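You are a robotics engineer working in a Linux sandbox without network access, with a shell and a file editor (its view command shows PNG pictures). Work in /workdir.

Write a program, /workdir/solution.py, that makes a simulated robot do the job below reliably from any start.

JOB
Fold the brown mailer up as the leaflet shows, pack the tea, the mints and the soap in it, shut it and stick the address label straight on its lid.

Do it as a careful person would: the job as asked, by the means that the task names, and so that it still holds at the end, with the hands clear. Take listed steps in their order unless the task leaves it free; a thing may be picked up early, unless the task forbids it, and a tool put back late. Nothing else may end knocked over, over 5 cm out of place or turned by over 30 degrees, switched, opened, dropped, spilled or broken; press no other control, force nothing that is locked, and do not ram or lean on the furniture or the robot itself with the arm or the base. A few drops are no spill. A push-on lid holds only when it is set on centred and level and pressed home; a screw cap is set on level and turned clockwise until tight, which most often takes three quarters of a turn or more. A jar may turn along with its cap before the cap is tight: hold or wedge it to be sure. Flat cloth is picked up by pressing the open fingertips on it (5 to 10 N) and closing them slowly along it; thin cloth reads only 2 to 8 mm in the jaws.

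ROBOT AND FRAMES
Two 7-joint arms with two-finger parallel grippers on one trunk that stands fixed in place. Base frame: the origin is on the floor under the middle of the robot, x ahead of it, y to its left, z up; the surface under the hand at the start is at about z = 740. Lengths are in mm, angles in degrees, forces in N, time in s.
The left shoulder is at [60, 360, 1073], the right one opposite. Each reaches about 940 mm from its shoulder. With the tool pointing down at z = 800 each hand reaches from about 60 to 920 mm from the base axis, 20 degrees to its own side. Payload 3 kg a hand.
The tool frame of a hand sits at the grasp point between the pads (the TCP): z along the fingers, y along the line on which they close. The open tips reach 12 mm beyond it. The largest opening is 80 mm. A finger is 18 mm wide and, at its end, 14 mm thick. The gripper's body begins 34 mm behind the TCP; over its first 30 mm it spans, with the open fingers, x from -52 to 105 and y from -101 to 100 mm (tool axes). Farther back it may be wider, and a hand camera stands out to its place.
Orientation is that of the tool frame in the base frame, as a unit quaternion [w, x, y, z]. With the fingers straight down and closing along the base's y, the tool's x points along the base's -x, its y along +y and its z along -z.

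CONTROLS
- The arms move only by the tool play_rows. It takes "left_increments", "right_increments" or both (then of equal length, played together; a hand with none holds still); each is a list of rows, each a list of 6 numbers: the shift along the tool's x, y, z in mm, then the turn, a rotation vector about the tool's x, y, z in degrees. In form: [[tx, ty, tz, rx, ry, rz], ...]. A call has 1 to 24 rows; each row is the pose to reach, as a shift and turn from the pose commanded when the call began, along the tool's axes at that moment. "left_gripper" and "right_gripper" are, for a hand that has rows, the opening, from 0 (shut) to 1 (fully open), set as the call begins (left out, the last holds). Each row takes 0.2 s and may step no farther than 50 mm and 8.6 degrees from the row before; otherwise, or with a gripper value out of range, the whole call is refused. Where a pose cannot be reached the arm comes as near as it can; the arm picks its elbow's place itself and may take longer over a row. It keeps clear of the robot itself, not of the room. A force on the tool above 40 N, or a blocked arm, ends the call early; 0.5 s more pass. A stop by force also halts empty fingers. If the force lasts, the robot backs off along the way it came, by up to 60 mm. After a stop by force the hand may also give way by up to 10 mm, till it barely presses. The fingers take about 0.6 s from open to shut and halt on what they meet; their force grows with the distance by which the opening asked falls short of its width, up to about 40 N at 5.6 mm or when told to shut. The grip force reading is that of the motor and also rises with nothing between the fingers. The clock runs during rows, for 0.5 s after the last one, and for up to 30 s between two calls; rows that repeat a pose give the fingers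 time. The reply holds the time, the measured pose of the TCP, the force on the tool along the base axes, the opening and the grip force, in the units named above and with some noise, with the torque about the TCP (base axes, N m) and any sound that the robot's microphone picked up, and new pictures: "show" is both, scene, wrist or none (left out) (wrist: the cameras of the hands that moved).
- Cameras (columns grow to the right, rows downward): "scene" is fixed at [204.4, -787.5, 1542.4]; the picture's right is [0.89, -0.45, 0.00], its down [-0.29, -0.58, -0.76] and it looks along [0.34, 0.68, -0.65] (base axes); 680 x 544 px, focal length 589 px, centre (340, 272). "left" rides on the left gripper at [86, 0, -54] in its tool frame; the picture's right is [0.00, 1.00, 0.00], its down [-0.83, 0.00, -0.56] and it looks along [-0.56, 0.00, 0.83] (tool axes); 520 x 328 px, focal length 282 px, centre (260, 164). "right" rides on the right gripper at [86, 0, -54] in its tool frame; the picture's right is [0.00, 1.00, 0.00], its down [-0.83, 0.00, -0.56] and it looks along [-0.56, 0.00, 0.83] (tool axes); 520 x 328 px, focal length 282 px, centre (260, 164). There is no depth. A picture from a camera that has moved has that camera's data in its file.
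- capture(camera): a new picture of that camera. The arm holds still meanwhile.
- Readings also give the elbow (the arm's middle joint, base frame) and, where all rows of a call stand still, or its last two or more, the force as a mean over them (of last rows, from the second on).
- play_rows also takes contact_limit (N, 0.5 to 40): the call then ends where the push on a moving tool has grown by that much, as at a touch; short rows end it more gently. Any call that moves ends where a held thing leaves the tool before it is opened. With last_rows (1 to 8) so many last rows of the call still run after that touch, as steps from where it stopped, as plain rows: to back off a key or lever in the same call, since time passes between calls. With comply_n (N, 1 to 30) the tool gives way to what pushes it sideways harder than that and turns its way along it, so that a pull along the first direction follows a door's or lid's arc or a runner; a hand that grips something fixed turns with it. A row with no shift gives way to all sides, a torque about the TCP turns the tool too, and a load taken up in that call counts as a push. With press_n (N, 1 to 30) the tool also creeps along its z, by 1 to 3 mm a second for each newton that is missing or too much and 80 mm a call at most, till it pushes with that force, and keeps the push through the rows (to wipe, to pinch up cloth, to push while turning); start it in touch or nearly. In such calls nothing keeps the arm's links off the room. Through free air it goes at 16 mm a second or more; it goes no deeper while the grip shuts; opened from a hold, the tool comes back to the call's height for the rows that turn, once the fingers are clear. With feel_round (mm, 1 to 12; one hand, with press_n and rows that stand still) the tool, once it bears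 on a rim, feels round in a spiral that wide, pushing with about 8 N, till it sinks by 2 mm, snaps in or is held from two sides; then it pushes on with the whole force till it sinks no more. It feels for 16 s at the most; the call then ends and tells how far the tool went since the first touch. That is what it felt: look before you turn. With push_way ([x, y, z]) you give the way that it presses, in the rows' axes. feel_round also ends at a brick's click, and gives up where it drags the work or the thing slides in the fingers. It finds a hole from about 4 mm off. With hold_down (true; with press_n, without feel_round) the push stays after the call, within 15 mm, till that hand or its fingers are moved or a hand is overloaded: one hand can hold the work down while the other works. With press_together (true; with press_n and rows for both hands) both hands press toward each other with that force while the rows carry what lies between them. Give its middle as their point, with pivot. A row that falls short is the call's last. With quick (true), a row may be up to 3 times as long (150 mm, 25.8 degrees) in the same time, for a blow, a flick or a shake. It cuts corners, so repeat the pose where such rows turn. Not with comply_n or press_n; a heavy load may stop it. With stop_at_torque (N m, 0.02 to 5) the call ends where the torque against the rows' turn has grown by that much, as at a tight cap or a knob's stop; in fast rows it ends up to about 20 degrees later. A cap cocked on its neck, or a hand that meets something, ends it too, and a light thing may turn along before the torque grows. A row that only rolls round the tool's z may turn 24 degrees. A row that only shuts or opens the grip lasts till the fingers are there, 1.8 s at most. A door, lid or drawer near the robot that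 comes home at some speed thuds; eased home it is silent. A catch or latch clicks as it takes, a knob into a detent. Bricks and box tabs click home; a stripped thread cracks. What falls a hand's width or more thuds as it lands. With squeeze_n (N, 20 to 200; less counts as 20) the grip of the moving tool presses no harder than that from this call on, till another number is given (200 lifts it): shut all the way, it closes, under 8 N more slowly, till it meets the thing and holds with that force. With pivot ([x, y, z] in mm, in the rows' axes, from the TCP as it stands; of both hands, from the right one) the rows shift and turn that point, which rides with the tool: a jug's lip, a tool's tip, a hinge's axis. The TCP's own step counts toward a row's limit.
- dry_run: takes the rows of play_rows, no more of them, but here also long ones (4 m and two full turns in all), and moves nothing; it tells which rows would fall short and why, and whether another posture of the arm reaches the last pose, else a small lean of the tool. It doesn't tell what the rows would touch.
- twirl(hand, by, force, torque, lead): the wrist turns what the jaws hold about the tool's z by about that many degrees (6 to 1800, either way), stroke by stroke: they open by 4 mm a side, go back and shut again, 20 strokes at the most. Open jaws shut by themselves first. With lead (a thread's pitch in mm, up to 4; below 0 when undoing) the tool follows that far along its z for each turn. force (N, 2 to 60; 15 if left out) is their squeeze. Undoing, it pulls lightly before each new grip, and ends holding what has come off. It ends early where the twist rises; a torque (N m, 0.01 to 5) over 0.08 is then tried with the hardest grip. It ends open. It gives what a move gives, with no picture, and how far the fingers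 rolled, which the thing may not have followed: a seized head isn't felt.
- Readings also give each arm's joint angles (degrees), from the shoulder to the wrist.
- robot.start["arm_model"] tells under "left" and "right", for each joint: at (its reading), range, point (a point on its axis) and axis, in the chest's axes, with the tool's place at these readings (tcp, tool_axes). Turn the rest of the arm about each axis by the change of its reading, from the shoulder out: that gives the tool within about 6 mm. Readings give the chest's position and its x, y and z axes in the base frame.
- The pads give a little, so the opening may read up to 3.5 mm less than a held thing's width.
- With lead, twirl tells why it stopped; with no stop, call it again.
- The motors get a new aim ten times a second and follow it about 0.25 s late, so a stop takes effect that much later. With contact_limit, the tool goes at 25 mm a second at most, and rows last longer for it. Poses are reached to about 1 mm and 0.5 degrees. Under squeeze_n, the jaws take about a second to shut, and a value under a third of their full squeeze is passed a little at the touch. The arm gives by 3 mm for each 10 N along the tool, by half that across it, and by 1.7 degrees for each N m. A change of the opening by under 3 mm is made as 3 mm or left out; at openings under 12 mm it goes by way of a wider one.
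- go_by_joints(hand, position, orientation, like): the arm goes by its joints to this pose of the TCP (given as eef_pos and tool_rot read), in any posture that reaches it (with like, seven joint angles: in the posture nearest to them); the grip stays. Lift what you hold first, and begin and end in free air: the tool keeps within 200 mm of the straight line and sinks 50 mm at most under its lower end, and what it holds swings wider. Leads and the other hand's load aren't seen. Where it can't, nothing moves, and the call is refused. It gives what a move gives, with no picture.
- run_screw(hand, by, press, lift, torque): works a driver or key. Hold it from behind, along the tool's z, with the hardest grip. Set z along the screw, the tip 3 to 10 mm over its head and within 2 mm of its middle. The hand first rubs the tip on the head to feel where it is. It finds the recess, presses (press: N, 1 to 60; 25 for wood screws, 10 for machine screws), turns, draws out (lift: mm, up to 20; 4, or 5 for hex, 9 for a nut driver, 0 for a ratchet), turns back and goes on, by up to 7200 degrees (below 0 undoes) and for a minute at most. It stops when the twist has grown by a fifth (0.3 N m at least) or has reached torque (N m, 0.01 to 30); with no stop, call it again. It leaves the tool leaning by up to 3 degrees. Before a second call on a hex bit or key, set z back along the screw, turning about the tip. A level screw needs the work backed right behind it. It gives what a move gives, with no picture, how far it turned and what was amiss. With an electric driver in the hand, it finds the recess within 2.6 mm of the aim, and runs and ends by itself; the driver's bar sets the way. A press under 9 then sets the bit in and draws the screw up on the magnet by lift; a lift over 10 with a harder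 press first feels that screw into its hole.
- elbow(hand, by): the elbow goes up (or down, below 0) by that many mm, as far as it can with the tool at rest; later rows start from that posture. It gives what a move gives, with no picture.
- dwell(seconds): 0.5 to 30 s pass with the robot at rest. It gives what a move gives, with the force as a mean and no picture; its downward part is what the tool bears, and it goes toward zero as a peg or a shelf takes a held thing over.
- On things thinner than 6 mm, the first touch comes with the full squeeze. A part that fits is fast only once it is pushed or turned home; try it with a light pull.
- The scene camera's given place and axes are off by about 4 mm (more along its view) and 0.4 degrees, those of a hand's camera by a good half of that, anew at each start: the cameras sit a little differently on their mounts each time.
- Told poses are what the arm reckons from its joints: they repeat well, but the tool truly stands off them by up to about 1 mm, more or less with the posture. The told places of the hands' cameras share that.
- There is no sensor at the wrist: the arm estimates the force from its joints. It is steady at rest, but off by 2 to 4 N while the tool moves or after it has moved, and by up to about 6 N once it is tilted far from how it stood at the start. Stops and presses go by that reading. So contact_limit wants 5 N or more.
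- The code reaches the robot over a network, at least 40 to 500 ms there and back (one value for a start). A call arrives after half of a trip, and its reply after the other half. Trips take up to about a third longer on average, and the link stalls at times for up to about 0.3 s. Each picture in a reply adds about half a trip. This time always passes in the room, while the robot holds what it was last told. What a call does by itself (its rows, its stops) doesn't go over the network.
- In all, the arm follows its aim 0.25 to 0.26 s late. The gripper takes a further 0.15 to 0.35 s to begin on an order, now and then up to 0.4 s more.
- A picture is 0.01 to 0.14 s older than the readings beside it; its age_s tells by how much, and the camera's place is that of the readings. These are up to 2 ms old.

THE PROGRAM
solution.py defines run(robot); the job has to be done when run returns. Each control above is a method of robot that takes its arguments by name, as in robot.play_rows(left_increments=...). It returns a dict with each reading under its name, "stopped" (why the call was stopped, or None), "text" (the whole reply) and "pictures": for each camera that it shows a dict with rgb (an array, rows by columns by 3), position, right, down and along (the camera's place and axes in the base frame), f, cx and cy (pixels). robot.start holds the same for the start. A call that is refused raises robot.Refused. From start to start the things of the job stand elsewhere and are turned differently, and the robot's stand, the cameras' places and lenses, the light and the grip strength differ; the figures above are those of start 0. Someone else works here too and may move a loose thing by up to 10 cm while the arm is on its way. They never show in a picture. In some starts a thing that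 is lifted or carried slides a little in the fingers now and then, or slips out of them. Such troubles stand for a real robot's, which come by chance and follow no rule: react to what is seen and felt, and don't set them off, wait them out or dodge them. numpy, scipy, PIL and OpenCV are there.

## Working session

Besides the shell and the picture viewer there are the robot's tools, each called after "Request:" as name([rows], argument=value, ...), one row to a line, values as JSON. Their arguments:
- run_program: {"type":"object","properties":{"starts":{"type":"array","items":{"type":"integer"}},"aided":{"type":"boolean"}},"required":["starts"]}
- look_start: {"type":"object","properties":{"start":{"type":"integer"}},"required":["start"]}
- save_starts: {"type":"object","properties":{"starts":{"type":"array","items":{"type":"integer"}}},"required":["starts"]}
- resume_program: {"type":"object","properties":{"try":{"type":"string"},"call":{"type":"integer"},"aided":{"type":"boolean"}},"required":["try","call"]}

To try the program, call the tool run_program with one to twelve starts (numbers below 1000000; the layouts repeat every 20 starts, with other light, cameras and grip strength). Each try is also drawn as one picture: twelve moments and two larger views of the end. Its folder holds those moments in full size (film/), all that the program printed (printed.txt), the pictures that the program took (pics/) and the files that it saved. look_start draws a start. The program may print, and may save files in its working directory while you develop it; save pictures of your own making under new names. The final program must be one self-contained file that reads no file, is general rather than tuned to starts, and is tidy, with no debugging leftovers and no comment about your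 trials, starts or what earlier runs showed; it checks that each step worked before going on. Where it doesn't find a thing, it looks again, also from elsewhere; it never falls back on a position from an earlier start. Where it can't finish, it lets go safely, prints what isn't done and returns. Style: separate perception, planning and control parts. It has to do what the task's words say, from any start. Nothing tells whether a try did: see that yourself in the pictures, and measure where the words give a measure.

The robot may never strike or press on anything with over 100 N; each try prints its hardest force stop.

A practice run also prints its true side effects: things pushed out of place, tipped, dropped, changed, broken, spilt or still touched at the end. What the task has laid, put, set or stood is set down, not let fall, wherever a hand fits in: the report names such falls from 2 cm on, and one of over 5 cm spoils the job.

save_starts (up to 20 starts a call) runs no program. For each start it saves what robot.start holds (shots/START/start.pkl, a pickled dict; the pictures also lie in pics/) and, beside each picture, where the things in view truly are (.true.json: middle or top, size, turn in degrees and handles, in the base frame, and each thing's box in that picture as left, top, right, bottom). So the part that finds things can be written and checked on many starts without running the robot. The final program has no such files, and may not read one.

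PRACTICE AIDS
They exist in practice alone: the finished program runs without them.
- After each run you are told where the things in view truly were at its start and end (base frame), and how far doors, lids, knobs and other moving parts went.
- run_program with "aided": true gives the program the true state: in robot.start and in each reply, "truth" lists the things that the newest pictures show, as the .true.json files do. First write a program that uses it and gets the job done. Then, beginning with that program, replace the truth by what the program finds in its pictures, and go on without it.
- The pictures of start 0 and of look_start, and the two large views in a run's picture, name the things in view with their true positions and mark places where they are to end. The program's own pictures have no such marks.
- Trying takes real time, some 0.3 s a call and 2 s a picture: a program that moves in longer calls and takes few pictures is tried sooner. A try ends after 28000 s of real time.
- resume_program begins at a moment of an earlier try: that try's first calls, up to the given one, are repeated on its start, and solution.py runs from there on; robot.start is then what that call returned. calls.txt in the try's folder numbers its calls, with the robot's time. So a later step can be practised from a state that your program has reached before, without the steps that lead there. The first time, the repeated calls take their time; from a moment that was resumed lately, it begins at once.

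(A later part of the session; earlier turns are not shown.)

```bash
cd /workdir && cat src/80_job.py
```

```text
# ======================================================================================
# The job
# ======================================================================================

TRIES = 8


def fold_ear(bench):
    """Bends one ear up for good."""
    mailer = bench.mailer
    flat = [ear for ear in EARS if not mailer.stands(ear)]
    ear, holder, worker = bench.prepare(
        (ear_acts(*flat), mailer), *[(ear_acts(ear), mailer) for ear in flat], (swing_acts(mailer), C_SHAPE),
        merit=GOOD if len(flat) < len(EARS) else BEARABLE)
    bench.expect(ear)
    holder.touch(BASE_HOLD)
    holder.press(25)
    worker.arrive()
    for _ in range(5):
        if bench.mailer.angle(ear) > 14:
            worker.follow(from_above(EAR_RELEASE[-1], 40), 80)
            break
        worker.follow([raised(EAR_START, 20), raised(EAR_START, 4)], 80, step=30)
        worker.follow([raised(EAR_START, -2)], step=1.5)
        lift = worker.give[2] - 2.3
        beyond = -2
        worker.follow([at_ear(0, 6, lift=lift), at_ear(0, beyond, lift=lift)], step=1.5)
        while worker.give[0] < 2.3 and beyond > -8:
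            beyond += worker.give[0] - 3.5
            worker.follow([at_ear(0, beyond, lift=lift)], step=1.5)
        worker.follow(ear_lift(beyond, lift + 0.5))
        worker.follow(EAR_RELEASE)
        if best_angle(bench.mailer, bench.views(worker.name), ear) > 14:
            break
    else:
        raise Setback('the ear keeps slipping off the pad')
    worker.follow(EAR_OVER + [raised(EAR_OVER[-1], 100)])
    holder.rise(170)
    bench.mailer = bench.mailer.like(angles={ear: 90})
    bench.look()


def raise_walls(bench):
    """Swings the back and front wall up, so that the mailer lies on its back, and locks the first side."""
    mailer = bench.mailer
    held, free = swing_held(mailer.wall_angles), swing_free(mailer.wall_angles)
    side, holder, swinger, roofer, worker = bench.prepare(
        (swing_acts(mailer), C_SHAPE), *[(side_acts(mailer, side), C_SHAPE) for side in SIDES],
        merit=GOOD if max(mailer.wall_angles) < 20 else BEARABLE)
    holder.touch(BACK_HOLD, 56)
    holder.press(22)
    bench.mailer = bench.mailer.like(lies_on='back')
    bench.expect('back', 'front', shapes=[bench.mailer, bench.mailer.like(angles=SPRUNG_BACK)])
    swinger.arrive()
    swinger.follow(from_above(held[0], 40), 50, step=20)
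    swinger.grip(0)
    if swinger.opening > 6:
        raise Setback('the ear is not in the jaws')
    swinger.follow(held)
    bench.mailer = bench.mailer.like(angles={'back': 80, 'front': 16})
    holder.follow(BACK_LEAVE, step=15)
    bench.park(holder.name)
    swinger.follow(free)
    bench.mailer = bench.mailer.like(angles={'back': 85, 'front': 83})
    square_by_ear(bench, swinger)
    roofer.arrive()
    square_by_ear(bench, swinger)
    roofer.touch(roof_hold(read_walls(bench)[0]), ROOF_OPENING, looking=False)
    swinger.grip(24)
    roofer.press(24)
    swinger.follow(swing_leave(swinger.aim), step=30)
    worker.arrive()
    square_by_roof(bench, roofer, side)
    lock_side(bench, side, roofer, worker)


def read_walls(bench, *hinges):
    """Measures the back and front wall while a hand holds them up."""
    fit = fit_edges(bench.mailer, bench.views(), 'card', ['back', 'front', *hinges], leeway=3)
    if fit.share < 0.6 or min(fit.thing.wall_angles) < 60:
        raise Setback('the walls do not stand')
    bench.mailer = fit.thing
    return fit.thing.wall_angles


def square_by_ear(bench, swinger):
    """Brings the walls that hang on the pinched ear about square."""
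    back, front = read_walls(bench)
    shift = ear_pinch(SQUARE, SQUARE, 0)[:3, 3] - ear_pinch(back, max(front, 78), 0)[:3, 3]
    if np.linalg.norm(shift) > 2:
        swinger.feel([pose(shift) @ swinger.aim], 2, 18)
        bench.mailer = bench.mailer.like(angles=dict.fromkeys(('back', 'front'), SQUARE))


def square_by_roof(bench, roofer, side):
    """A side wall jams on the table if the base leans back, and its lining on the ears if the base leans forward."""
    for _ in range(4):
        short = SQUARE - read_walls(bench, ('wall', side))[0]
        if abs(short) < 0.5:
            return
        roofer.press(24, [pose((0, 2 * HALF_DEPTH * math.radians(short), 0)) @ roofer.aim] * 4)
        bench.mailer = bench.mailer.like(angles=dict.fromkeys(('back', 'front'), SQUARE))


def lock_side(bench, side, holder, worker):
    """Folds a side wall round the ears, rolls its lining in and squeezes it till its tabs click."""
    if any(bench.mailer.side_shape(side)):
        bench.mailer = read_mailer([bench.mailer], bench.views(), bench.room, list(side_locked(side))) or bench.mailer
    fold = side_fold(*bench.mailer.side_shape(side))
    sprung = [shape.like(angles=side_sprung(side)) for shape in (bench.mailer, *bench.shapes[-1:])]
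    bench.expect(*side_locked(side), shapes=sprung)
    bench.side_at_work, bench.arms.clicked = side, False
    worker.follow(from_above(fold[0], 30), SIDE_OPENING)
    worker.follow(fold, step=20)
    for opening, hand_pose in SIDE_SQUEEZE:
        worker.follow([hand_pose], step=3, turn=3)
        worker.grip(opening)
    for attempt in range(3):
        if not bench.arms.clicked and twist_tabs_in(worker) and not bench.arms.clicked:
            if not (attempt or bench.mailer.locked(-side)):
                holder.press(24, [pose((0, 4, 0)) @ holder.aim] * 4)
            push_tabs_in(worker)
    worker.follow(SIDE_LEAVE[:1], 24, step=4, turn=4)
    worker.follow(SIDE_LEAVE[1:], step=20)
    holder.rise(90)
    bench.look()


def twist_tabs_in(worker):
    """Twisted one way, the jaws lift the lining's tabs over the base. Tells whether the lining came to lie flat."""
    worker.follow([over_side(18, 6)], 19, step=3, turn=3)
    worker.grip(0)
    for twist in range(3, TWISTS[0] - 1, -3):
        worker.follow([twisted(twist)] * 2, step=3, turn=2)
        flat = worker.opening < flat_width(twist) + 1
        if flat:
            break
    twist_till_click(worker, twist + 4)
    return flat


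def push_tabs_in(worker):
    """For a lining that lies flat and slips on the pad: the palm bears on the rim while the jaws squeeze."""
    worker.follow([over_side(14)] * 4, 15, step=3, turn=3)
    worker.follow([over_side(14, 0, PALM_ON_RIM), over_side(12, -6, PALM_ON_RIM)], step=3, turn=3)
    worker.grip(0)
    twist_till_click(worker, -3, PALM_ON_RIM)


def twist_till_click(worker, first, along=39):
    """Twisted the other way, the jaws drag the lining toward the base."""
    for twist in range(first, TWISTS[1] + 1, 3):
        worker.follow([twisted(twist, along)], step=3, turn=2)
        if worker.arms.clicked:
            break


def lock_second_side(bench):
    mailer = bench.mailer
    loose = [side for side in SIDES if not mailer.locked(side)]
    side, holder, worker = bench.prepare(
        (side_acts(mailer, *loose), mailer), *[(wing_acts(side), mailer) for side in SIDES])
    holder.touch(RIDGE_HOLD)
    holder.press(22)
    worker.arrive()
    lock_side(bench, side, holder, worker)


def seat_side(bench):
    """Squeezes a locked side wall from rim to base, which takes its tabs all the way home and lays the rim square."""
    mailer = bench.mailer
    side, hand = bench.prepare((seat_acts(*sorted(bench.unseated)), mailer),
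                               *[(wing_acts(side), mailer) for side in SIDES], merit=BEARABLE)
    hand.pinch(rim_pinch(), 80, squeeze_n=30)
    if abs(hand.opening - WALL_HEIGHT - CARD) > 5:
        raise Setback('the side wall is not in the jaws')
    bench.unseated.remove(side)
    hand.grip(80, squeeze_n=200)
    hand.follow([raised(rim_pinch(), 110)], step=25)
    bench.look()


def fold_wing(bench):
    """Tips the box so that a finger gets under a wing of the lid, and bends the wing up for good."""
    mailer = bench.mailer
    flat = [side for side in SIDES if not mailer.stands(('wing', side))]
    side, holder, worker = bench.prepare((wing_acts(*flat), mailer), *[(wing_acts(side), mailer) for side in flat],
                                         (upright_acts(), mailer))
    bench.expect(('wing', side))
    holder.touch(RIDGE_HOLD)
    holder.press(22)
    worker.arrive()
    if bench.mailer.angle(('wing', side)) < 14:
        holder.press(20, RIDGE_TILT)
        worker.follow(from_above(WING_START, 20), 80)
        worker.follow(WING_LIFT, step=8)
        worker.follow(WING_RELEASE, step=20)
        holder.press(24, RIDGE_TILT[::-1])
    worker.follow([raised(WING_START, 20), WING_START], 80)
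    worker.follow(WING_OVER, step=12)
    worker.rise(130)
    holder.rise(90)
    bench.mailer = bench.mailer.like(angles={('wing', side): 90})
    bench.look()


def set_upright(bench):
    mailer = bench.mailer
    _, hand = bench.prepare((upright_acts(), mailer))
    hand.frame = bench.mailer.frame
    hand.pinch(WALL_PINCH, 36)
    if not 4 < hand.opening < 15:
        raise Setback('the side wall is not in the jaws')
    bench.expect(shapes=[bench.mailer])
    bench.mailer = bench.mailer.like(place_of(hand.frame @ pose((0, UPRIGHT_SHIFT, 0))), lies_on='base')
    hand.follow(UPRIGHTING, step=30, carrying=True)
    hand.follow([raised(UPRIGHTING[-1], -8)], step=2)
    hand.grip(36)
    hand.follow([backed(hand.aim, 70)], step=30)
    bench.look()


def closing_stages(bench):
    shut = bench.mailer.like(angles={'lid': 90, 'tuck': 90})
    picks = [bench.load.plan] if bench.load else label_picks(bench.room)
    return (shut_acts(), bench.mailer), (label_acts(picks), shut)


def pack_item(bench):
    """Lays one item in the box. Sliding would shift them, so the empty box is first put where it can also be shut."""
    room = bench.room
    packing = [(release_acts(name, hands_in_reach(name, room)), bench.mailer) for name in room.items]
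    if len(packing) == len(ITEM_SIZES):
        shutting, labelling = closing_stages(bench)
        bench.prepare(shutting, *packing, labelling, needed=2 + len(packing))
    name, hand = bench.prepare(*packing, merit=BEARABLE)
    for _ in ITEM_SIZES:
        plan = plan_grasp(name, hand.name, bench.mailer, room)
        if plan:
            break
        bench.set_aside(name)
    else:
        raise Setback(f'the {name} is out of reach')
    bench.pick(name, plan).follow([raised(item_grasp(name), ITEM_HOVER)], step=25, carrying=True)
    way = item_way_in(name)
    hand.arrive()
    hand.follow(way[1:2], step=25, carrying=True)
    bench.confirm(OTHER[hand.name])
    bench.put(hand, way[2:])
    hand.follow(way[1::-1], step=20)
    if lies_inside(name, bench.mailer, bench.views(hand.name)):
        bench.astray.remove(name)
        del room.items[name]
    bench.look()


def shut_lid(bench):
    """Bends the tuck and the lid forward, leads the tuck in behind the front wall and presses the lid home."""
    _, backstop, worker = bench.prepare(*closing_stages(bench), merit=BEARABLE)
    backstop.arrive()
    backstop.follow(BACKSTOP_WAY[:2], 80, step=30)
    bench.confirm(worker.name)
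    bench.expect('lid', 'tuck')
    backstop.follow([BACKSTOP], step=4)
    worker.arrive()
    if bench.mailer.angle('tuck') < 25:
        worker.follow(from_above(TUCK_BEND[0], 40), 40, step=15)
        worker.grip(0)
        worker.follow(TUCK_BEND)
        worker.grip(40)
        worker.follow([backed(TUCK_BEND[-1], 45)])
    worker.follow([backed(TUCK_IN[0], 70), backed(TUCK_IN[0], 25)], STRADDLE)
    worker.follow(TUCK_IN + LID_DOWN, step=5, turn=3)
    worker.follow([raised(LID_DOWN[-1], 70)], step=10)
    bench.mailer = bench.mailer.like(angles={'lid': 90, 'tuck': 90})
    backstop.follow(BACKSTOP_WAY[1::-1], step=30)
    bench.look()


def take_label(bench):
    """Peels the label off its feeder by its free end."""
    pick, *_ = bench.prepare(closing_stages(bench)[1], merit=BEARABLE + 2)
    room, lean = bench.room, pick.act.subject
    hand = Hand(bench, pick.posts[0], room.feeder.frame)
    hand.arrive()
    hand.follow(label_pick(lean)[1:2], 30, step=25)
    seen = refound(room.feeder, bench.views(), 'white', room)
    if seen and distance_between(seen.place, room.feeder.place) > 8:
        raise Setback('the label has moved')
    hand.frame = (seen or room.feeder).frame
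    hand.follow(label_pick(lean)[2:], step=8)
    hand.grip(0)
    hand.follow(label_peel(lean), step=6)
    bench.load, bench.label_taken = Load('label', hand, 70, label_pick(lean)[-1:] + label_peel(lean), pick), True
    bench.park()
    if label_shows(room.feeder, bench.views()):
        bench.load, bench.label_taken = None, False
        raise Setback('the label has stayed on its feeder')


def lay_label(bench):
    """Lays the label on the lid, far end first; the other hand holds it there while the jaws let go."""
    if not bench.load:
        raise Setback('the label is lost')
    _, layer, presser = bench.prepare(closing_stages(bench)[1], merit=BEARABLE)
    layer.arrive()
    layer.follow([raised(LABEL_LAYING[1], 15)], step=25)
    bench.confirm(presser.name)
    layer.follow(LABEL_LAYING[1:], step=4)
    bench.load, bench.label_laid = None, True
    presser.touch(label_press(20), 25, looking=False)
    presser.press(10)
    layer.grip(12)
    layer.follow(LABEL_LEAVE[:1], step=3)
    layer.follow(LABEL_LEAVE[1:])
    bench.park(layer.name)
    presser.rise(140)
    bench.look()


def press_label(bench):
    """Presses the label on from end to end."""
    _, hand = bench.prepare((pressing_acts(), bench.mailer), merit=BEARABLE)
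    hand.touch(label_press(0), 25)
    for y in (0, 18, 36, -18, -36):
        hand.follow([raised(label_press(y), 10), raised(label_press(y), 3)], step=8)
        hand.press(10, [hand.aim] * 10, hold=False)
        hand.rise(15)
    hand.follow([raised(hand.aim, 30), LABEL_PRESS_WAY[0]])
    views = bench.views(hand.name) + bench.look()
    if not label_shows(new_label(LID_TOP).like(place_of(bench.mailer.frame @ LABEL_PLACE)), views):
        raise Setback('the label does not show on the lid')
    bench.label_stuck = True


def steps_left(bench):
    """What is not yet done, in order, as (words, step)."""
    mailer, items = bench.mailer, bench.room.items
    ears = sum(not mailer.stands(ear) for ear in EARS)
    sides = sum(not mailer.locked(side) for side in SIDES)
    wings = sum(not mailer.stands(('wing', side)) for side in SIDES)
    steps = [('find the things', Bench.survey, mailer.place is None),
             ('put back what is held', Bench.put_back, bench.holds_item()),
             (f'fold {ears} of the ears', fold_ear, ears),
             ('raise the walls', raise_walls, not any(map(mailer.rolled_in, SIDES))),
             (f'lock {sides} of the side walls', lock_second_side, sides),
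             (f'press {len(bench.unseated)} of the side walls home', seat_side, bench.unseated),
             (f'fold {wings} of the wings', fold_wing, wings),
             ('set the box upright', set_upright, not mailer.boxed),
             ('pack the ' + ', '.join(items or ITEM_SIZES), pack_item, items or mailer.place is None),
             ('shut the lid', shut_lid, not mailer.shut),
             ('take the label', take_label, not bench.label_taken),
             ('lay the label on the lid', lay_label, not bench.label_laid),
             ('press the label on', press_label, not bench.label_stuck)]
    return [(words, step) for words, step, due in steps if due]


def do_job(bench):
    tries = Counter()
    while steps_left(bench):
        words, step = steps_left(bench)[0]
        tries[words] += 1
        if tries[words] > TRIES:
            break
        try:
            step(bench)
        except Setback as setback:
            print(f'{words}: {setback}')
            bench.stand_back()
            with contextlib.suppress(Setback):
                if bench.mailer.place is not None:
                    bench.look()
    with contextlib.suppress(Setback):
        if bench.load:
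            bench.put_back()
    bench.stand_back()
    for words, _ in steps_left(bench):
        print('not done:', words)


def run(robot):
    do_job(Bench(robot))
```

```bash
cd /workdir && cat src/50_moves.py && cat src/70_control.py
```

```text
# ======================================================================================
# Planning: the hands' paths
#
# They are given in the frame of the thing that is worked on, for the mailer's side at +x and
# its end at +y; a Leg mirrors them to the others.
# ======================================================================================

TIP, FINGER_HALF, FINGER_THICK = 12.2, 8.8, 14.2
DOWN = np.diag([-1.0, 1, -1])
MAILER = Mailer(mailer_parts())
SQUARE, ROOF_TILT = 88.5, 4
SPRUNG_BACK = {'back': 47, 'front': 52}
EAR_SPOT = vec(EAR_HINGE + 46, -HALF_DEPTH - 43, MID)
EAR_PAD = vec(0, 0, 3.6)
SIDE_LEAN, SIDE_OPENING = 66, 53
ROOF_OPENING, STRADDLE = 44, 56
LID_TOP = 66.5
LABEL_PLACE = pose((19, 0, 0))
LABEL_LEAN, PICK_LEANS = 55, (45, 35, 55)
# Turned about its pads, the hand has the same hold on the label but comes from aside.
SWIVEL = turned_about(vec(0, 0, 7), rot_y(45))
# Where the things go in the box: x, the hand's roll, the height of its fingertips.
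SLOTS = {'tea': (-49, -12, 17), 'mints': (52, 12, 14), 'soap': (2.5, 0, 26)}
ITEM_LEAN, ITEM_DEPTH, ITEM_CARRY, ITEM_HOVER = 12, 13, 40, 110
# The turns of a hand that takes an item across its width, as it goes in the box, or by its ends.
ACROSS, BY_ENDS = (0, 180), (90, 270)


def facing(direction, lean=0):
    """Fingers down with the camera toward the direction; a lean swings the fingertips that way."""
    return rot_z(direction + 180) @ rot_y(lean) @ DOWN


def hand_at(point, axes, spot=(0, 0, TIP)):
    """The pose that brings a spot of the hand to the point."""
    return pose(point - axes @ spot, axes)


def pressing(point, direction, lean):
    """The lowest edge of the leaning fingertips on the point."""
    return hand_at(point, facing(direction, lean), (-math.copysign(FINGER_HALF, lean), 0, TIP))


def from_above(hand_pose, height):
    return [raised(hand_pose, height), hand_pose]


def on_its_back(back, front):
    return MAILER.like(angles={**dict.fromkeys(EARS, 90), 'back': back, 'front': front}, lies_on='back').local_frames()


# ---- Ears and wings: the outer pad of the open hand takes the flap over to lie flat, and it springs back to upright.

def at_flap(hinge, y, angle, radius, roll, lift=0):
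    c, s = cos_sin(angle)
    point = (hinge + radius * c + MID * s, y, radius * s + MID - MID * c + lift)
    return hand_at(point, rot_y(roll) @ facing(90), (0, 40, TIP))


def at_ear(angle, beyond, roll=2.5, lift=0):
    return at_flap(EAR_HINGE, 92, angle, EAR_LENGTH + beyond, roll, lift)


def at_wing(angle, beyond, roll, lift=0):
    return at_flap(WING_HINGE, 195, angle, WING_LENGTH + beyond, roll, lift)


def ear_lift(beyond, lift):
    """The pad, pressed against the flat ear's edge, takes it up by friction."""
    return [at_ear(angle, beyond, np.interp(angle, (10, 45), (2.5, 30)), lift)
            for angle in (0, 1, 2, 4, 6, 8, *range(10, 56, 3))]


def flap_over(at, last_roll, last_lift):
    """The finger goes under a flap that stands a little up, takes it over, and lets it come back."""
    over = [at(angle, *from_table([(8, -5, 25, 0), (30, -8, 35, 0), (50, -10, 35, 0), (110, -10, last_roll, 0),
                                   (150, -10 + last_lift, last_roll, 0),
                                   (176, -10 + 1.7 * last_lift, last_roll, last_lift)], angle))
            for angle in (11, 16, 22, *range(30, 159, 8), 164, 168, 170, 172, 173.5, 175)]
    return [at(7.5, 1, 25), at(7.5, -4, 25)] + over + [at(angle, -10, last_roll) for angle in range(164, 69, -12)]


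BASE_HOLD = pressing((-52, -3, CARD), -90, -25)
EAR_START = at_ear(0, 6)
EAR_RELEASE = [at_ear(55, 9, 30), at_ear(40, 9, 30), at_ear(25, 9, 28), at_ear(8, 9, 25)]
EAR_OVER = flap_over(at_ear, 3, 0)
WING_START = at_wing(7.5, 12, 25)
WING_LIFT = [at_wing(7.5, -4, 25)] + [
    at_wing(angle, *from_table([(8, -5, 30, 8), (25, -7, 30, 26), (45, -10, 30, 26)], angle))
    for angle in range(8, 61, 6)]
WING_RELEASE = [at_wing(56, 14, 30, 26), at_wing(35, 14, 30, 20), at_wing(8, 14, 25)]
WING_OVER = flap_over(at_wing, 18, 3)
RIDGE_HOLD = pressing((-40, HALF_DEPTH + 12, 126.3), -90, -20)
RIDGE_TILT = [turned_about(vec(0, 60, 0), rot_x(angle)) @ RIDGE_HOLD for angle in range(10)]


# ---- Front and back wall: a hand on a front ear swings the base up till the mailer lies on its back.

def ear_pinch(back, front, lean, spot=EAR_SPOT):
    return hand_at(moved(on_its_back(back, front)['ear', 1, -1], spot), facing(-90, lean), EAR_PAD)


def swing(folds, least=(0, 0)):
    """The pinching hand by the sum of the two walls' angles, with walls that already stand at the least angles."""
    table = [(0, 0, 0, 24), (25, 25, 0, 22), (50, 50, 0, 4), (80, 75, 5, -9), (96, 80, 16, -12), (140, 85, 55, 30),
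             (180 - ROOF_TILT, SQUARE, 180 - ROOF_TILT - SQUARE, 65)]
    walls = [np.maximum(from_table(table, fold)[:2], least) for fold in folds]
    return [ear_pinch(back, front, from_table(table, back + front)[2]) for back, front in walls]


def swing_held(least):
    return swing([0, *range(1, 16, 2), *range(18, 51, 4), *range(54, 97, 3)], least)


def swing_free(least):
    return [raised(hand_pose, -4) for hand_pose in swing(range(100, 177, 4), least)]


def swing_leave(pinch):
    return [backed(pinch, 60), pose((70, 60, 110)) @ pinch]


BACK_HOLD = pressing((-30, 105, CARD), -90, 46)
BACK_LEAVE = [pose(shift) @ BACK_HOLD for shift in ((0, 10, 15), (0, 50, 50), (-60, 80, 100))]


def roof_hold(back=SQUARE):
    """One fingertip by the front wall's crease and one far out on it, so that the hand's tilt sets the wall's."""
    roof = on_its_back(back, min(180 - ROOF_TILT - back, 92))['front']
    middle = moved(roof, (-25, -HALF_DEPTH - 4 - ROOF_OPENING / 2, 0))
    return hand_at(middle, rot_x(ROOF_TILT) @ facing(180, -20), (FINGER_HALF, 0, TIP))


# ---- Side walls: the inner finger swings the wall round and rolls its lining in; then the jaws squeeze both.

def at_side(out, along, height, lean):
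    return hand_at((SIDE_HINGE + out, HALF_DEPTH + along, height), facing(-90, lean),
                   (0, (SIDE_OPENING + FINGER_THICK) / 2, TIP))


def side_fold(wall=0, bend=0):
    """For a side wall that stands at this angle, with its lining bent from it by that one."""
    def swinging(angle, height=96, lean=0, radius=51, gap=0):
        (c, s), (c2, s2) = cos_sin(angle), cos_sin(angle + bend)
        off = MID + FINGER_HALF * abs(c2) + FINGER_THICK / 2 * abs(s2) + gap
        along = 65 * s + radius * s2 - off * c2 - height * cos_sin(SQUARE)[0]
        return at_side(65 * c + radius * c2 + off * s2, along, height, lean)

    def rolling(angle):
        c, s = cos_sin(angle)
        radius, off = 52 - angle / 18, MID + FINGER_THICK / 2 * c + 3.7 * s
        return at_side(off * c - (radius + 2) * s, 63 + (5 + off) * s + radius * c, 62, SIDE_LEAN)

    def straddling_side(angle, overlap):
        twist, (c, s) = min(angle - 85, 0), cos_sin(angle)
        corner = vec(SIDE_HINGE + 66.5 * c + MID * s, HALF_DEPTH + 66.5 * s - MID * c, 62)
        return hand_at(corner - overlap * rot_z(twist)[:, 1], rot_z(twist) @ facing(-90, SIDE_LEAN),
                       (0, -SIDE_OPENING / 2, TIP))

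    # A push on a lining that is curled in already would only curl it more, so the outer pad swings such a wall.
    if bend == 90:
        return ([at_side(50, 130, 130, 0), straddling_side(wall - 8, -25)]
                + [straddling_side(angle, 8) for angle in np.linspace(wall - 8, 90, 9)]
                + [straddling_side(90, overlap) for overlap in (15, 22, 27.5)])
    # While the hand leans over, only the finger's slim end may overlap the lining's corner.
    upright = ((84, 99, 10, 53), (86, 103, 30, 56), (88, 103, 50, 56), (89, 97, SIDE_LEAN, 55), (90, 80, SIDE_LEAN, 54),
               (90, 62, SIDE_LEAN, 52))
    return ([swinging(wall, gap=13)] + [swinging(angle) for angle in range(0, 81, 8) if angle >= wall]
            + [swinging(*row) for row in upright] + [rolling(angle) for angle in range(0, 91, 9) if angle >= bend]
            + [at_side(-49, along, 62, SIDE_LEAN) for along in (66, 60, 54, 48, 42, 39)])


def over_side(opening, twist=0, along=39, height=62):
    """The jaws on both sides of a side wall, the outer pad on it."""
    out = MID + 17 * max(0, cos_sin(twist)[1])
    return hand_at((SIDE_HINGE + out, HALF_DEPTH + along, height), rot_z(twist) @ facing(-90, SIDE_LEAN),
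                   (0, -opening / 2, TIP))


def flat_width(twist):
    """What the twisted jaws read once the lining lies flat."""
    return 9.3 + 0.33 * max(abs(twist) - 4, 0)


def twisted(twist, along=39):
    return over_side(flat_width(twist) + 1, twist, along)


def rim_pinch(side=1, direction=0):
    """The jaws from above on a side wall's rim and on the base."""
    return hand_at((side * 96, 94, 105), facing(direction))


SIDE_SQUEEZE = [(33, over_side(34)), (23, over_side(24, 4))]
TWISTS = (-12, 20)
PALM_ON_RIM = 29
SIDE_LEAVE = [over_side(24), backed(over_side(24), 45), raised(backed(over_side(24), 55), 70)]
WALL_PINCH = over_side(9.7, along=48, height=95)
BACK_CREASE = vec(0, HALF_DEPTH, MID)
UPRIGHT_SHIFT = 110
UPRIGHTING = [raised(WALL_PINCH, 15)] + [
    pose((0, UPRIGHT_SHIFT * angle / 90, lift)) @ turned_about(BACK_CREASE, rot_x(angle)) @ WALL_PINCH
    for angle, lift in [(angle, 25) for angle in range(10, 91, 10)] + [(90, 6)]]


# ---- Sliding the mailer: (hand's pose, opening) for the ways to hold it; with no opening the hand presses on it.

def holds(mailer):
    frames = mailer.local_frames()
    sides = [side for side in SIDES if mailer.rolled_in(side)]
    if mailer.shut:
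        return [(pressing((0, 0, LID_TOP), direction, -25), None) for direction in (0, 90, 180, 270)]
    if sides and mailer.lies_on == 'base':
        return [(hand_at((side * 100, -38, 50), facing(-90, -20)), 36) for side in sides]
    if sides:
        return [(rim_pinch(side, direction), 80) for side in sides for direction in (0, 180)]
    pinches = [(hand_at(moved(frames[ear], EAR_SPOT * (ear[1], -ear[2], 1)), facing(direction), EAR_PAD), 50)
               for ear in EARS if mailer.stands(ear) and frames[ear][1, 1] > 0.98 for direction in (90, -90)]
    return pinches or [(pressing((0, 90, CARD), direction, -25), None) for direction in (0, 90, 180, 270)]


# ---- Packing.

def item_grasp(name):
    return hand_at((0, 0, ITEM_SIZES[name][2] - ITEM_DEPTH), facing(180, -ITEM_LEAN))


def item_carry(name, shift):
    grasp = item_grasp(name)
    release = shift @ grasp
    return [grasp, raised(grasp, ITEM_CARRY), raised(release, ITEM_CARRY), raised(release, 15), release]


def toppling(height):
    """The shut fingers push an item that stands on an edge over."""
    return [hand_at((0, y, z), facing(180)) for y, z in ((-40, 130), (-40, height - 10), (8, height - 10), (0, 130))]


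def item_span(name, turn):
    """What the jaws read on an item and how far they are opened for it, with the hand at this turn."""
    span = ITEM_SIZES[name][turn in ACROSS]
    return span, min(span + 22, 80)


def item_way_in(name):
    x, roll, height = SLOTS[name]
    release = hand_at((x, -8, height), rot_y(-roll) @ facing(-90, -ITEM_LEAN))
    return [pose((0, -50, 170)) @ release, backed(release, 70), backed(release, 30), release]


# ---- Shutting: a pinch on the tuck bends it and the lid; then the open hand straddles both and leads the tuck in.

def on_tuck(lid, tuck, radius, off=0):
    """A point of the tuck, with the lid bent forward from upright and the tuck from the lid."""
    (c, s), (c2, s2) = cos_sin(lid), cos_sin(lid + tuck)
    return vec(0, HALF_DEPTH - LID_LENGTH * s - radius * s2 + off * c2,
               MID + WALL_HEIGHT + LID_LENGTH * c + radius * c2 + off * s2)


def on_lid(lid, radius, off):
    c, s = cos_sin(lid)
    return vec(0, HALF_DEPTH - radius * s + off * c, MID + WALL_HEIGHT + radius * c + off * s)


def tuck_pinch(lid, tuck, sink):
    return pose(on_tuck(lid, tuck, 50) - (0, 0, sink), rot_x(lid + tuck) @ facing(0))


def straddling(lid, tuck):
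    """The front pad on the tuck, the rear finger just over the lid."""
    point = on_tuck(lid, tuck, 41, MID)
    under = 4 - (point - on_lid(lid, 0, 0)) @ vec(0, *cos_sin(lid))
    tilt = max(lid - 90 + math.degrees(math.asin(min(under / STRADDLE, 1))), 0)
    return hand_at(point, rot_x(tilt) @ facing(0), (0, STRADDLE / 2, TIP))


def lid_press(lid, radius, tilt, sink):
    return hand_at(on_lid(lid, radius, MID - sink), rot_x(tilt) @ facing(0), (0, -STRADDLE / 2, TIP))


BACKSTOP = hand_at((0, 63, 60), facing(-90, 72), (FINGER_HALF, 0, TIP))
BACKSTOP_WAY = [pose((0, 40, 120)) @ BACKSTOP, pose((0, 15, 0)) @ BACKSTOP, BACKSTOP]
TUCK_BEND = ([tuck_pinch(min(6, tuck / 5), tuck, min(3, tuck / 3)) for tuck in range(0, 93, 4)]
             + [tuck_pinch(lid, np.interp(lid, (6, 16, 50), (88, 72, 38)), 3) for lid in range(6, 51, 2)]
             + [tuck_pinch(lid, *from_table([(22, 46, 0), (46, 42, 3)], lid)) for lid in range(46, 21, -4)])
TUCK_IN = [straddling(*row) for row in ((22, 43), (26, 55), (31, 67), (37, 79), (43, 90), (50, 100), (56, 108),
                                        (60, 112), (63, 112), (66, 111))]
LID_DOWN = [lid_press(*row) for row in ((67, 70, 26, 2), (69, 73, 16, 3), (71, 76, 0, 4), (75, 78, -5, 5),
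                                        (80, 79, -5, 5), (85, 80, -5, 5), (90, 80, -5, 5))]


# ---- The label: it hangs from its near end, is laid far end first, and is pressed on along its length.

def label_hold(x, y, height, lean=LABEL_LEAN):
    return hand_at((x, y, height), rot_x(lean) @ facing(180))


def label_pick(lean):
    """In the feeder's frame, as the next. The lower finger scoops the free end up till it points along the jaws."""
    c, s = cos_sin(98 - lean)
    return [label_hold(0, y - LABEL_AHEAD, height, lean)
            for y, height in ((-35, 150), (-54, 110), (-54, 78), (-27, 78), (-17 - 14 * c, FEEDER_SIZE[2] + 14 * s))]


def label_peel(lean):
    return [label_hold(0, y - LABEL_AHEAD, height, lean) for y, height in ((-20, 105), (-10, 125), (-10, 200))]


def label_press(y):
    """From the spot under the middle of the label's place, as the rest."""
    return pressing((0, y, LID_TOP), 90, -20)


LABEL_LAYING = [label_hold(0, -14, 220), label_hold(0, -14, 125)] + [
    label_hold(0, LABEL_SIZE[1] / 2 - math.sqrt((73.2 + over / 30) ** 2 - over ** 2), LID_TOP + over)
    for over in (49, 44, 38, 32, 26, 20)]
LABEL_LEAVE = [pose(shift) @ LABEL_LAYING[-1] for shift in ((0, -25, 0), (0, -70, 90))]
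LABEL_PRESS_WAY = [pose((0, 40, 140)) @ label_press(20), label_press(20)]
# ======================================================================================
# Control
# ======================================================================================

class Setback(Exception):
    """A step did not go as planned."""


class Arms:
    """The two arms, the poses that they were last told (aims) and the forces with which they hold the work down."""

    def __init__(self, robot):
        self.robot, self.reply = robot, robot.start
        self.aims = {hand: self.pose(hand) for hand in HANDS}
        self.holds = dict.fromkeys(HANDS, 0)
        self.clicked, self.last_moved = False, HANDS[0]

    def pose(self, hand):
        w, x, y, z = self.reply[hand + '_tool_rot']
        return pose(self.reply[hand + '_eef_pos'], Rotation.from_quat((x, y, z, w)).as_matrix())

    def joints(self, hand):
        return vec(*self.reply[hand + '_joint angles'])

    def opening(self, hand):
        return self.reply[hand + '_grip_width']

    def give(self, hand):
        """How far the hand is pushed off its aim."""
        return self.pose(hand)[:3, 3] - self.aims[hand][:3, 3]

    def take(self, reply):
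        self.reply = reply
        self.clicked |= any(line.startswith('heard') and 'click' in line for line in reply['text'].splitlines())

    def play(self, hand, rows, opening, options):
        """One call of rows; tells why it ended early, if it did."""
        shifts = np.linalg.inv(self.aims[hand]) @ np.array(rows)
        arguments = {hand + '_increments': np.c_[shifts[:, :3, 3], turn_of(shifts[:, :3, :3])].tolist()}
        if opening is not None:
            arguments[hand + '_gripper'] = min(float(opening) / 80, 1)
        if 'press_n' in options:
            arguments['push_way'] = [float(-value) for value in self.aims[hand][2, :3]]
        try:
            self.take(self.robot.play_rows(**arguments, **options))
        except self.robot.Refused as refusal:
            return str(refusal)
        lines = self.reply['text'].splitlines()
        trouble = self.reply['stopped'] or next((line for line in lines if 'out of reach' in line), None)
        self.aims[hand], self.last_moved = self.pose(hand) if trouble else rows[-1], hand
        self.holds[hand] = options['press_n'] if options.get('hold_down') else 0
        return trouble

    def follow(self, hand, poses, opening=None, step=45, turn=8, carrying=False, **options):
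        """Takes the hand through the poses in rows of at most this step and turn; renews a hold that a jolt ends."""
        rows, other = spaced(self.aims[hand], poses, step, turn), OTHER[hand]
        for _ in range(len(rows) // 24 + 4):
            batch = rows[:24]
            trouble = self.play(hand, batch, opening, options)
            jolted = trouble and f'{other} hand' in trouble
            if jolted:
                self.aims[other] = self.pose(other)
            if jolted and self.holds[other]:
                self.follow(other, [self.aims[other]] * 6, press_n=self.holds[other], hold_down=True)
            elif trouble and (carrying or 'held thing' not in trouble):
                raise Setback(trouble)
            if trouble:
                reached = np.argmin([np.linalg.norm((row - self.aims[hand]) * (150, 150, 150, 1)) for row in batch])
                rows = spaced(self.aims[hand], rows[reached:], step, turn)
            else:
                rows = rows[24:]
            if not rows:
                return
        raise Setback('the hand keeps stopping')

    def withdraw(self, hand, letting_go):
        """Backs out along the fingers and rises."""
        if self.pose(hand)[2, 3] < TABLE + 230:
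            if letting_go:
                self.follow(hand, [self.aims[hand]] * 3, self.opening(hand) + 12, squeeze_n=200)
            out = backed(self.aims[hand], 60)
            for goal in (out, raised(out, max(TABLE + 230 - out[2, 3], 0))):
                with contextlib.suppress(Setback):
                    self.follow(hand, [goal], step=20)

    def swing_to(self, hand, goal, splits=3):
        """Goes by the joints to a posture."""
        for joints in strokes_between(self.joints(hand), goal):
            target = tool_pose(hand, joints)
            x, y, z, w = map(float, Rotation.from_matrix(target[:3, :3]).as_quat())
            try:
                self.take(self.robot.go_by_joints(hand=hand, position=target[:3, 3].tolist(), orientation=[w, x, y, z],
                                                  like=joints.tolist()))
            except self.robot.Refused as refusal:
                if not splits:
                    raise Setback(str(refusal)) from None
                self.swing_to(hand, (self.joints(hand) + joints) / 2, splits - 1)
                self.swing_to(hand, joints, splits - 1)
            self.aims[hand] = self.pose(hand)
            if self.reply['stopped']:
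                raise Setback(self.reply['stopped'])
```

```bash
cd /workdir && cat tmp/q.sh; cat tmp/pk.py; ls runs | tail -12; . tmp/q.sh; q2 096_start105 209 240
```

```text
q () 
{ 
    awk -v a=$2 -v b=$3 '$1>=a && $1<=b' runs/$1/moves.txt | sed -E 's/play //; s/rows=/n/; s/, /,/g; s/ g=[-0-9.]*//' | cut -c1-230;
    echo
}
qq () { q $1 $2 $3 | sed -E 's/ oF=[^|]*//' ; }
q2 () { awk -v a=$2 -v b=$3 '$1>=a && $1<=b' runs/$1/moves.txt | sed -E 's/play //; s/rows=/n/; s/, /,/g; s/ oF=[^|]*/ /; s/ (l|r)(f|b)e=[0-9.]+//g' | cut -c1-170; }
import sys,cv2,numpy as np
run,cols,s=sys.argv[1],int(sys.argv[2]),float(sys.argv[3])
import glob
I=[]
for n in sys.argv[4:]:
    f=glob.glob(f'runs/{run}/pics/{int(n):03d}_*.png')[0]
    i=cv2.resize(cv2.imread(f),None,fx=s,fy=s,interpolation=cv2.INTER_CUBIC); cv2.putText(i,f.split('/')[-1][:-4],(3,14),0,.45,(0,255,255)); I.append(i)
I+=[I[0]*0]*(-len(I)%cols); cv2.imwrite('tmp/a.png',np.vstack([np.hstack(I[k:k+cols]) for k in range(0,len(I),cols)]))
090_start100
091_start100
092_start100
093_start64
094_start100
095_start100
096_start100
096_start105
096_start109
096_start112
096_start114
096_start120
209 go_b r n0 p=[482.9,-277.5,910.9] F=[0.3,-2.0,-1.1] w=80.0 g=0.2 | 
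210 go_b r n0 p=[472.0,-150.6,867.5] F=[2.1,-0.7,-1.6] w=80.0 g=0.0 | 
211 r n3 p=[470.8,-151.5,783.1] F=[0.8,-1.3,-1.6] w=56.0 g=0.1 | 
213 r n2 p=[471.0,-150.5,764.4] F=[1.1,-1.1,-0.5] w=56.0 g=0.1 | 
214 r n5 p=[471.4,-151.0,758.2] F=[0.7,-1.7,2.1] w=56.0 g=0.1 | 
215 r n6 p=[472.4,-149.7,757.8] F=[0.2,-2.5,20.1] w=56.0 g=0.2 | 
216 go_b l n0 p=[448.7,100.7,1018.8] F=[0.3,-0.1,1.8] w=49.7 g=0.0 | 
217 go_b l n0 p=[228.3,-101.3,940.7] F=[-0.5,-1.5,-1.6] w=49.7 g=0.0 | 
218 l n8 p=[229.3,-100.8,790.4] F=[-1.2,-1.5,-1.1] w=49.7 g=0.0 | 
219 l n4 p=[230.0,-100.8,791.0] F=[0.1,-1.2,-0.9] w=2.8 g=44.8 |
220 l n24 p=[360.2,-52.1,914.5] F=[-8.0,4.4,6.3] w=2.8 g=44.2 | mailer@396,-146,799,-71 fw=-11.1 l=0.5 row=0.8 bw=67.0
221 l n9 p=[409.3,-34.7,907.9] F=[-5.2,3.2,10.5] w=2.8 g=44.5 | mailer@410,-141,802,-71 fw=-0.6 row=1.1 bw=81.1
222 r n12 p=[566.7,-180.0,850.7] F=[1.9,-2.0,-3.1] w=56.0 g=0.0 | mailer@418,-141,800,-74 fw=8.1
223 go_b r n0 p=[572.3,-391.2,1003.4] F=[0.4,-0.4,-0.7] w=56.0 g=0.1 | bw=71.2
224 go_b r n0 p=[487.6,-382.4,1128.3] F=[0.1,0.2,-0.6] w=56.0 g=0.0 | fw=8.4 bw=70.9
225 l n20 p=[427.0,-30.7,823.2] F=[-4.7,-6.3,14.6] w=2.8 g=44.4 | mailer@428,-138,802,-70 fw=87.5 low=3.3 bw=75.5 llw=0.7
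228 l n5 p=[431.1,-29.2,816.8] F=[-2.3,-6.9,18.1] w=2.8 g=44.7 | mailer@433,-136,803,-70 fw=91.8 bw=80.7
229 go_b r n0 p=[460.7,-230.2,1108.2] F=[0.8,-0.1,0.0] w=56.0 g=0.0 | fw=92.2 bw=81.2
230 go_b r n0 p=[445.4,-150.7,971.6] F=[0.9,-1.7,-0.8] w=56.0 g=0.1 | 
233 l n3 p=[431.6,-29.2,816.6] F=[2.2,-1.3,1.8] w=14.8 g=0.1 | mailer@401,-147,781,-71 fw=53.1 low=0.9 row=-0.0 bw=38.6
234 l n3 p=[482.8,-8.5,835.1] F=[-0.3,-2.4,-0.4] w=14.8 g=0.1 | 
235 l n7 p=[482.7,-9.3,969.9] F=[-2.2,-2.0,0.3] w=14.8 g=0.1 | 
236 go_b l n0 p=[487.9,383.1,1128.4] F=[-1.2,-1.0,-0.3] w=14.8 g=0.0 | 
237 go_b r n0 p=[465.4,-232.2,1096.3] F=[-1.3,-1.1,1.3] w=56.0 g=0.2 | 
238 go_b r n0 p=[488.0,-382.6,1128.3] F=[-0.2,0.7,0.0] w=56.0 g=0.1 | 
```

```bash
cd /workdir && . tmp/q.sh; q2 096_start105 258 276; ./sec 096_start109 raise_walls 200 | head -40
```

```text
258 l n2 p=[371.0,64.5,763.0] F=[0.2,-2.6,1.1] w=55.9 g=0.1 | 
259 l n5 p=[370.9,63.2,758.0] F=[0.8,-4.2,4.7] w=55.9 g=0.0 | 
260 l n6 p=[372.3,62.9,757.6] F=[1.2,-3.7,21.3] w=55.9 g=0.1 | 
261 go_b r n0 p=[499.5,-399.0,899.2] F=[1.7,-0.3,-1.1] w=49.8 g=0.0 | 
262 go_b r n0 p=[400.2,-201.3,865.0] F=[0.8,0.2,-0.2] w=49.8 g=0.1 | row=0.4
263 go_b r n0 p=[330.8,-89.4,1001.6] F=[-0.6,-1.4,0.3] w=49.8 g=0.1 | 
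264 r n8 p=[330.5,-88.3,851.5] F=[-0.3,-0.7,0.7] w=49.8 g=0.2 | 
265 r n4 p=[330.8,-88.4,851.6] F=[0.0,1.8,-0.2] w=2.8 g=45.1 | 
266 r n24 p=[384.2,-69.3,859.3] F=[-1.7,-1.4,1.0] w=2.8 g=45.7 | mailer@314,11,798,-70 fw=52.2 bw=66.7
267 r n9 p=[411.7,-59.6,852.4] F=[-1.8,-2.6,0.1] w=2.8 g=45.3 | mailer@328,16,802,-70 fw=51.2 bw=81.5
268 l n12 p=[424.3,147.7,851.6] F=[-0.4,-1.7,-0.3] w=55.9 g=0.0 | mailer@341,21,805,-70 fw=63.8
269 go_b l n0 p=[427.9,230.1,821.1] F=[-1.2,-3.0,-0.3] w=55.9 g=0.1 | fw=64.6 bw=63.8
270 go_b l n0 p=[463.6,309.4,874.6] F=[0.2,0.2,-1.5] w=55.9 g=0.0 | fw=65.0 l=3.3 bw=63.1
271 go_b l n0 p=[488.1,382.1,1128.1] F=[-1.4,-1.1,0.7] w=55.9 g=0.2 | mailer@343,22,805,-70 fw=65.7 bw=62.0
272 r n20 p=[415.1,-57.9,818.9] F=[2.3,-0.5,-1.1] w=2.8 g=45.0 | mailer@355,26,800,-70 fw=92.1 rlw=0.5 l=1.2 bw=68.5
275 r n3 p=[415.2,-58.2,818.7] F=[2.2,-1.1,-2.4] w=14.8 g=0.0 | mailer@333,18,781,-70 fw=53.6 l=0.4 bw=39.4
276 r n3 p=[466.7,-39.8,844.2] F=[2.0,-0.8,-1.8] w=14.8 g=0.1 | tf=0.5
--- 096_start109
== raise_walls #137 t=302
 slide #137 left merit 25 [458.2 -59.1 -80.4] -> [360. -0. -90.]
 #148 look [359.1 -1.8 -90. ] base err [-0.9 -0.8 -0.5] yaw -0.0 
 plan 1 lrlr [359.1 -1.8 -90. ] merit 14
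 #159 stopped in row 21 (right hand): the held thing left the tool
 #165 square 0.68 0.7 44.4 [359.4 -3.8 -89.4] back err [14.9 -0.6 30.5] yaw -0.4 fw=81/? bw=44/11.6
PRINT raise the walls: the walls do not stand
 #172 look [360.2 -3.3 -89.3] back err [-0.2 -0.3 1.6] yaw -0.3 fw=3/? bw=13/?
== raise_walls #172 t=381
 plan 1 lrlr [360.2 -3.3 -89.3] merit 15
 #192 square 0.83 0.7 84.1 [364.9 -4.6 -89. ] back err [ 0.1 -1.6 -0.3] yaw -0.0 fw=83/82.2 bw=84/84.6
 #196 square 0.96 1.6 88.2 [364.9 -4.2 -88.9] back err [-0.6 -1. -0. ] yaw 0.1 fw=87/85.5 bw=88/88.4
 #198 square 0.96 1.6 88.5 [364.8 -3.9 -88.9] back err [-0.4 -0.7 -0. ] yaw 0.1 fw=87/85.5 bw=88/88.4
 #208 square 0.96 0.7 90.3 [364.6 -2.4 -89.4] back err [ 0.5 0.3 -0. ] yaw -0.4 fw=89/87.2 bw=90/89.8 row=1/?
 #211 square 0.99 0.7 88.1 [364.8 -2.2 -89.4] back err [ 0.4 0.4 -0. ] yaw -0.4 fw=91/89.1 bw=88/87.8 row=1/1.4
 #216 stopped in row 2 (right hand): the held thing left the tool
 #219 stopped in row 1 (right hand): the held thing left the tool
 #228 heard: click, click
 #236 look [359.8 -1.1 -89.7] back err [-1.7 0.2 0. ] yaw -0.7 
```

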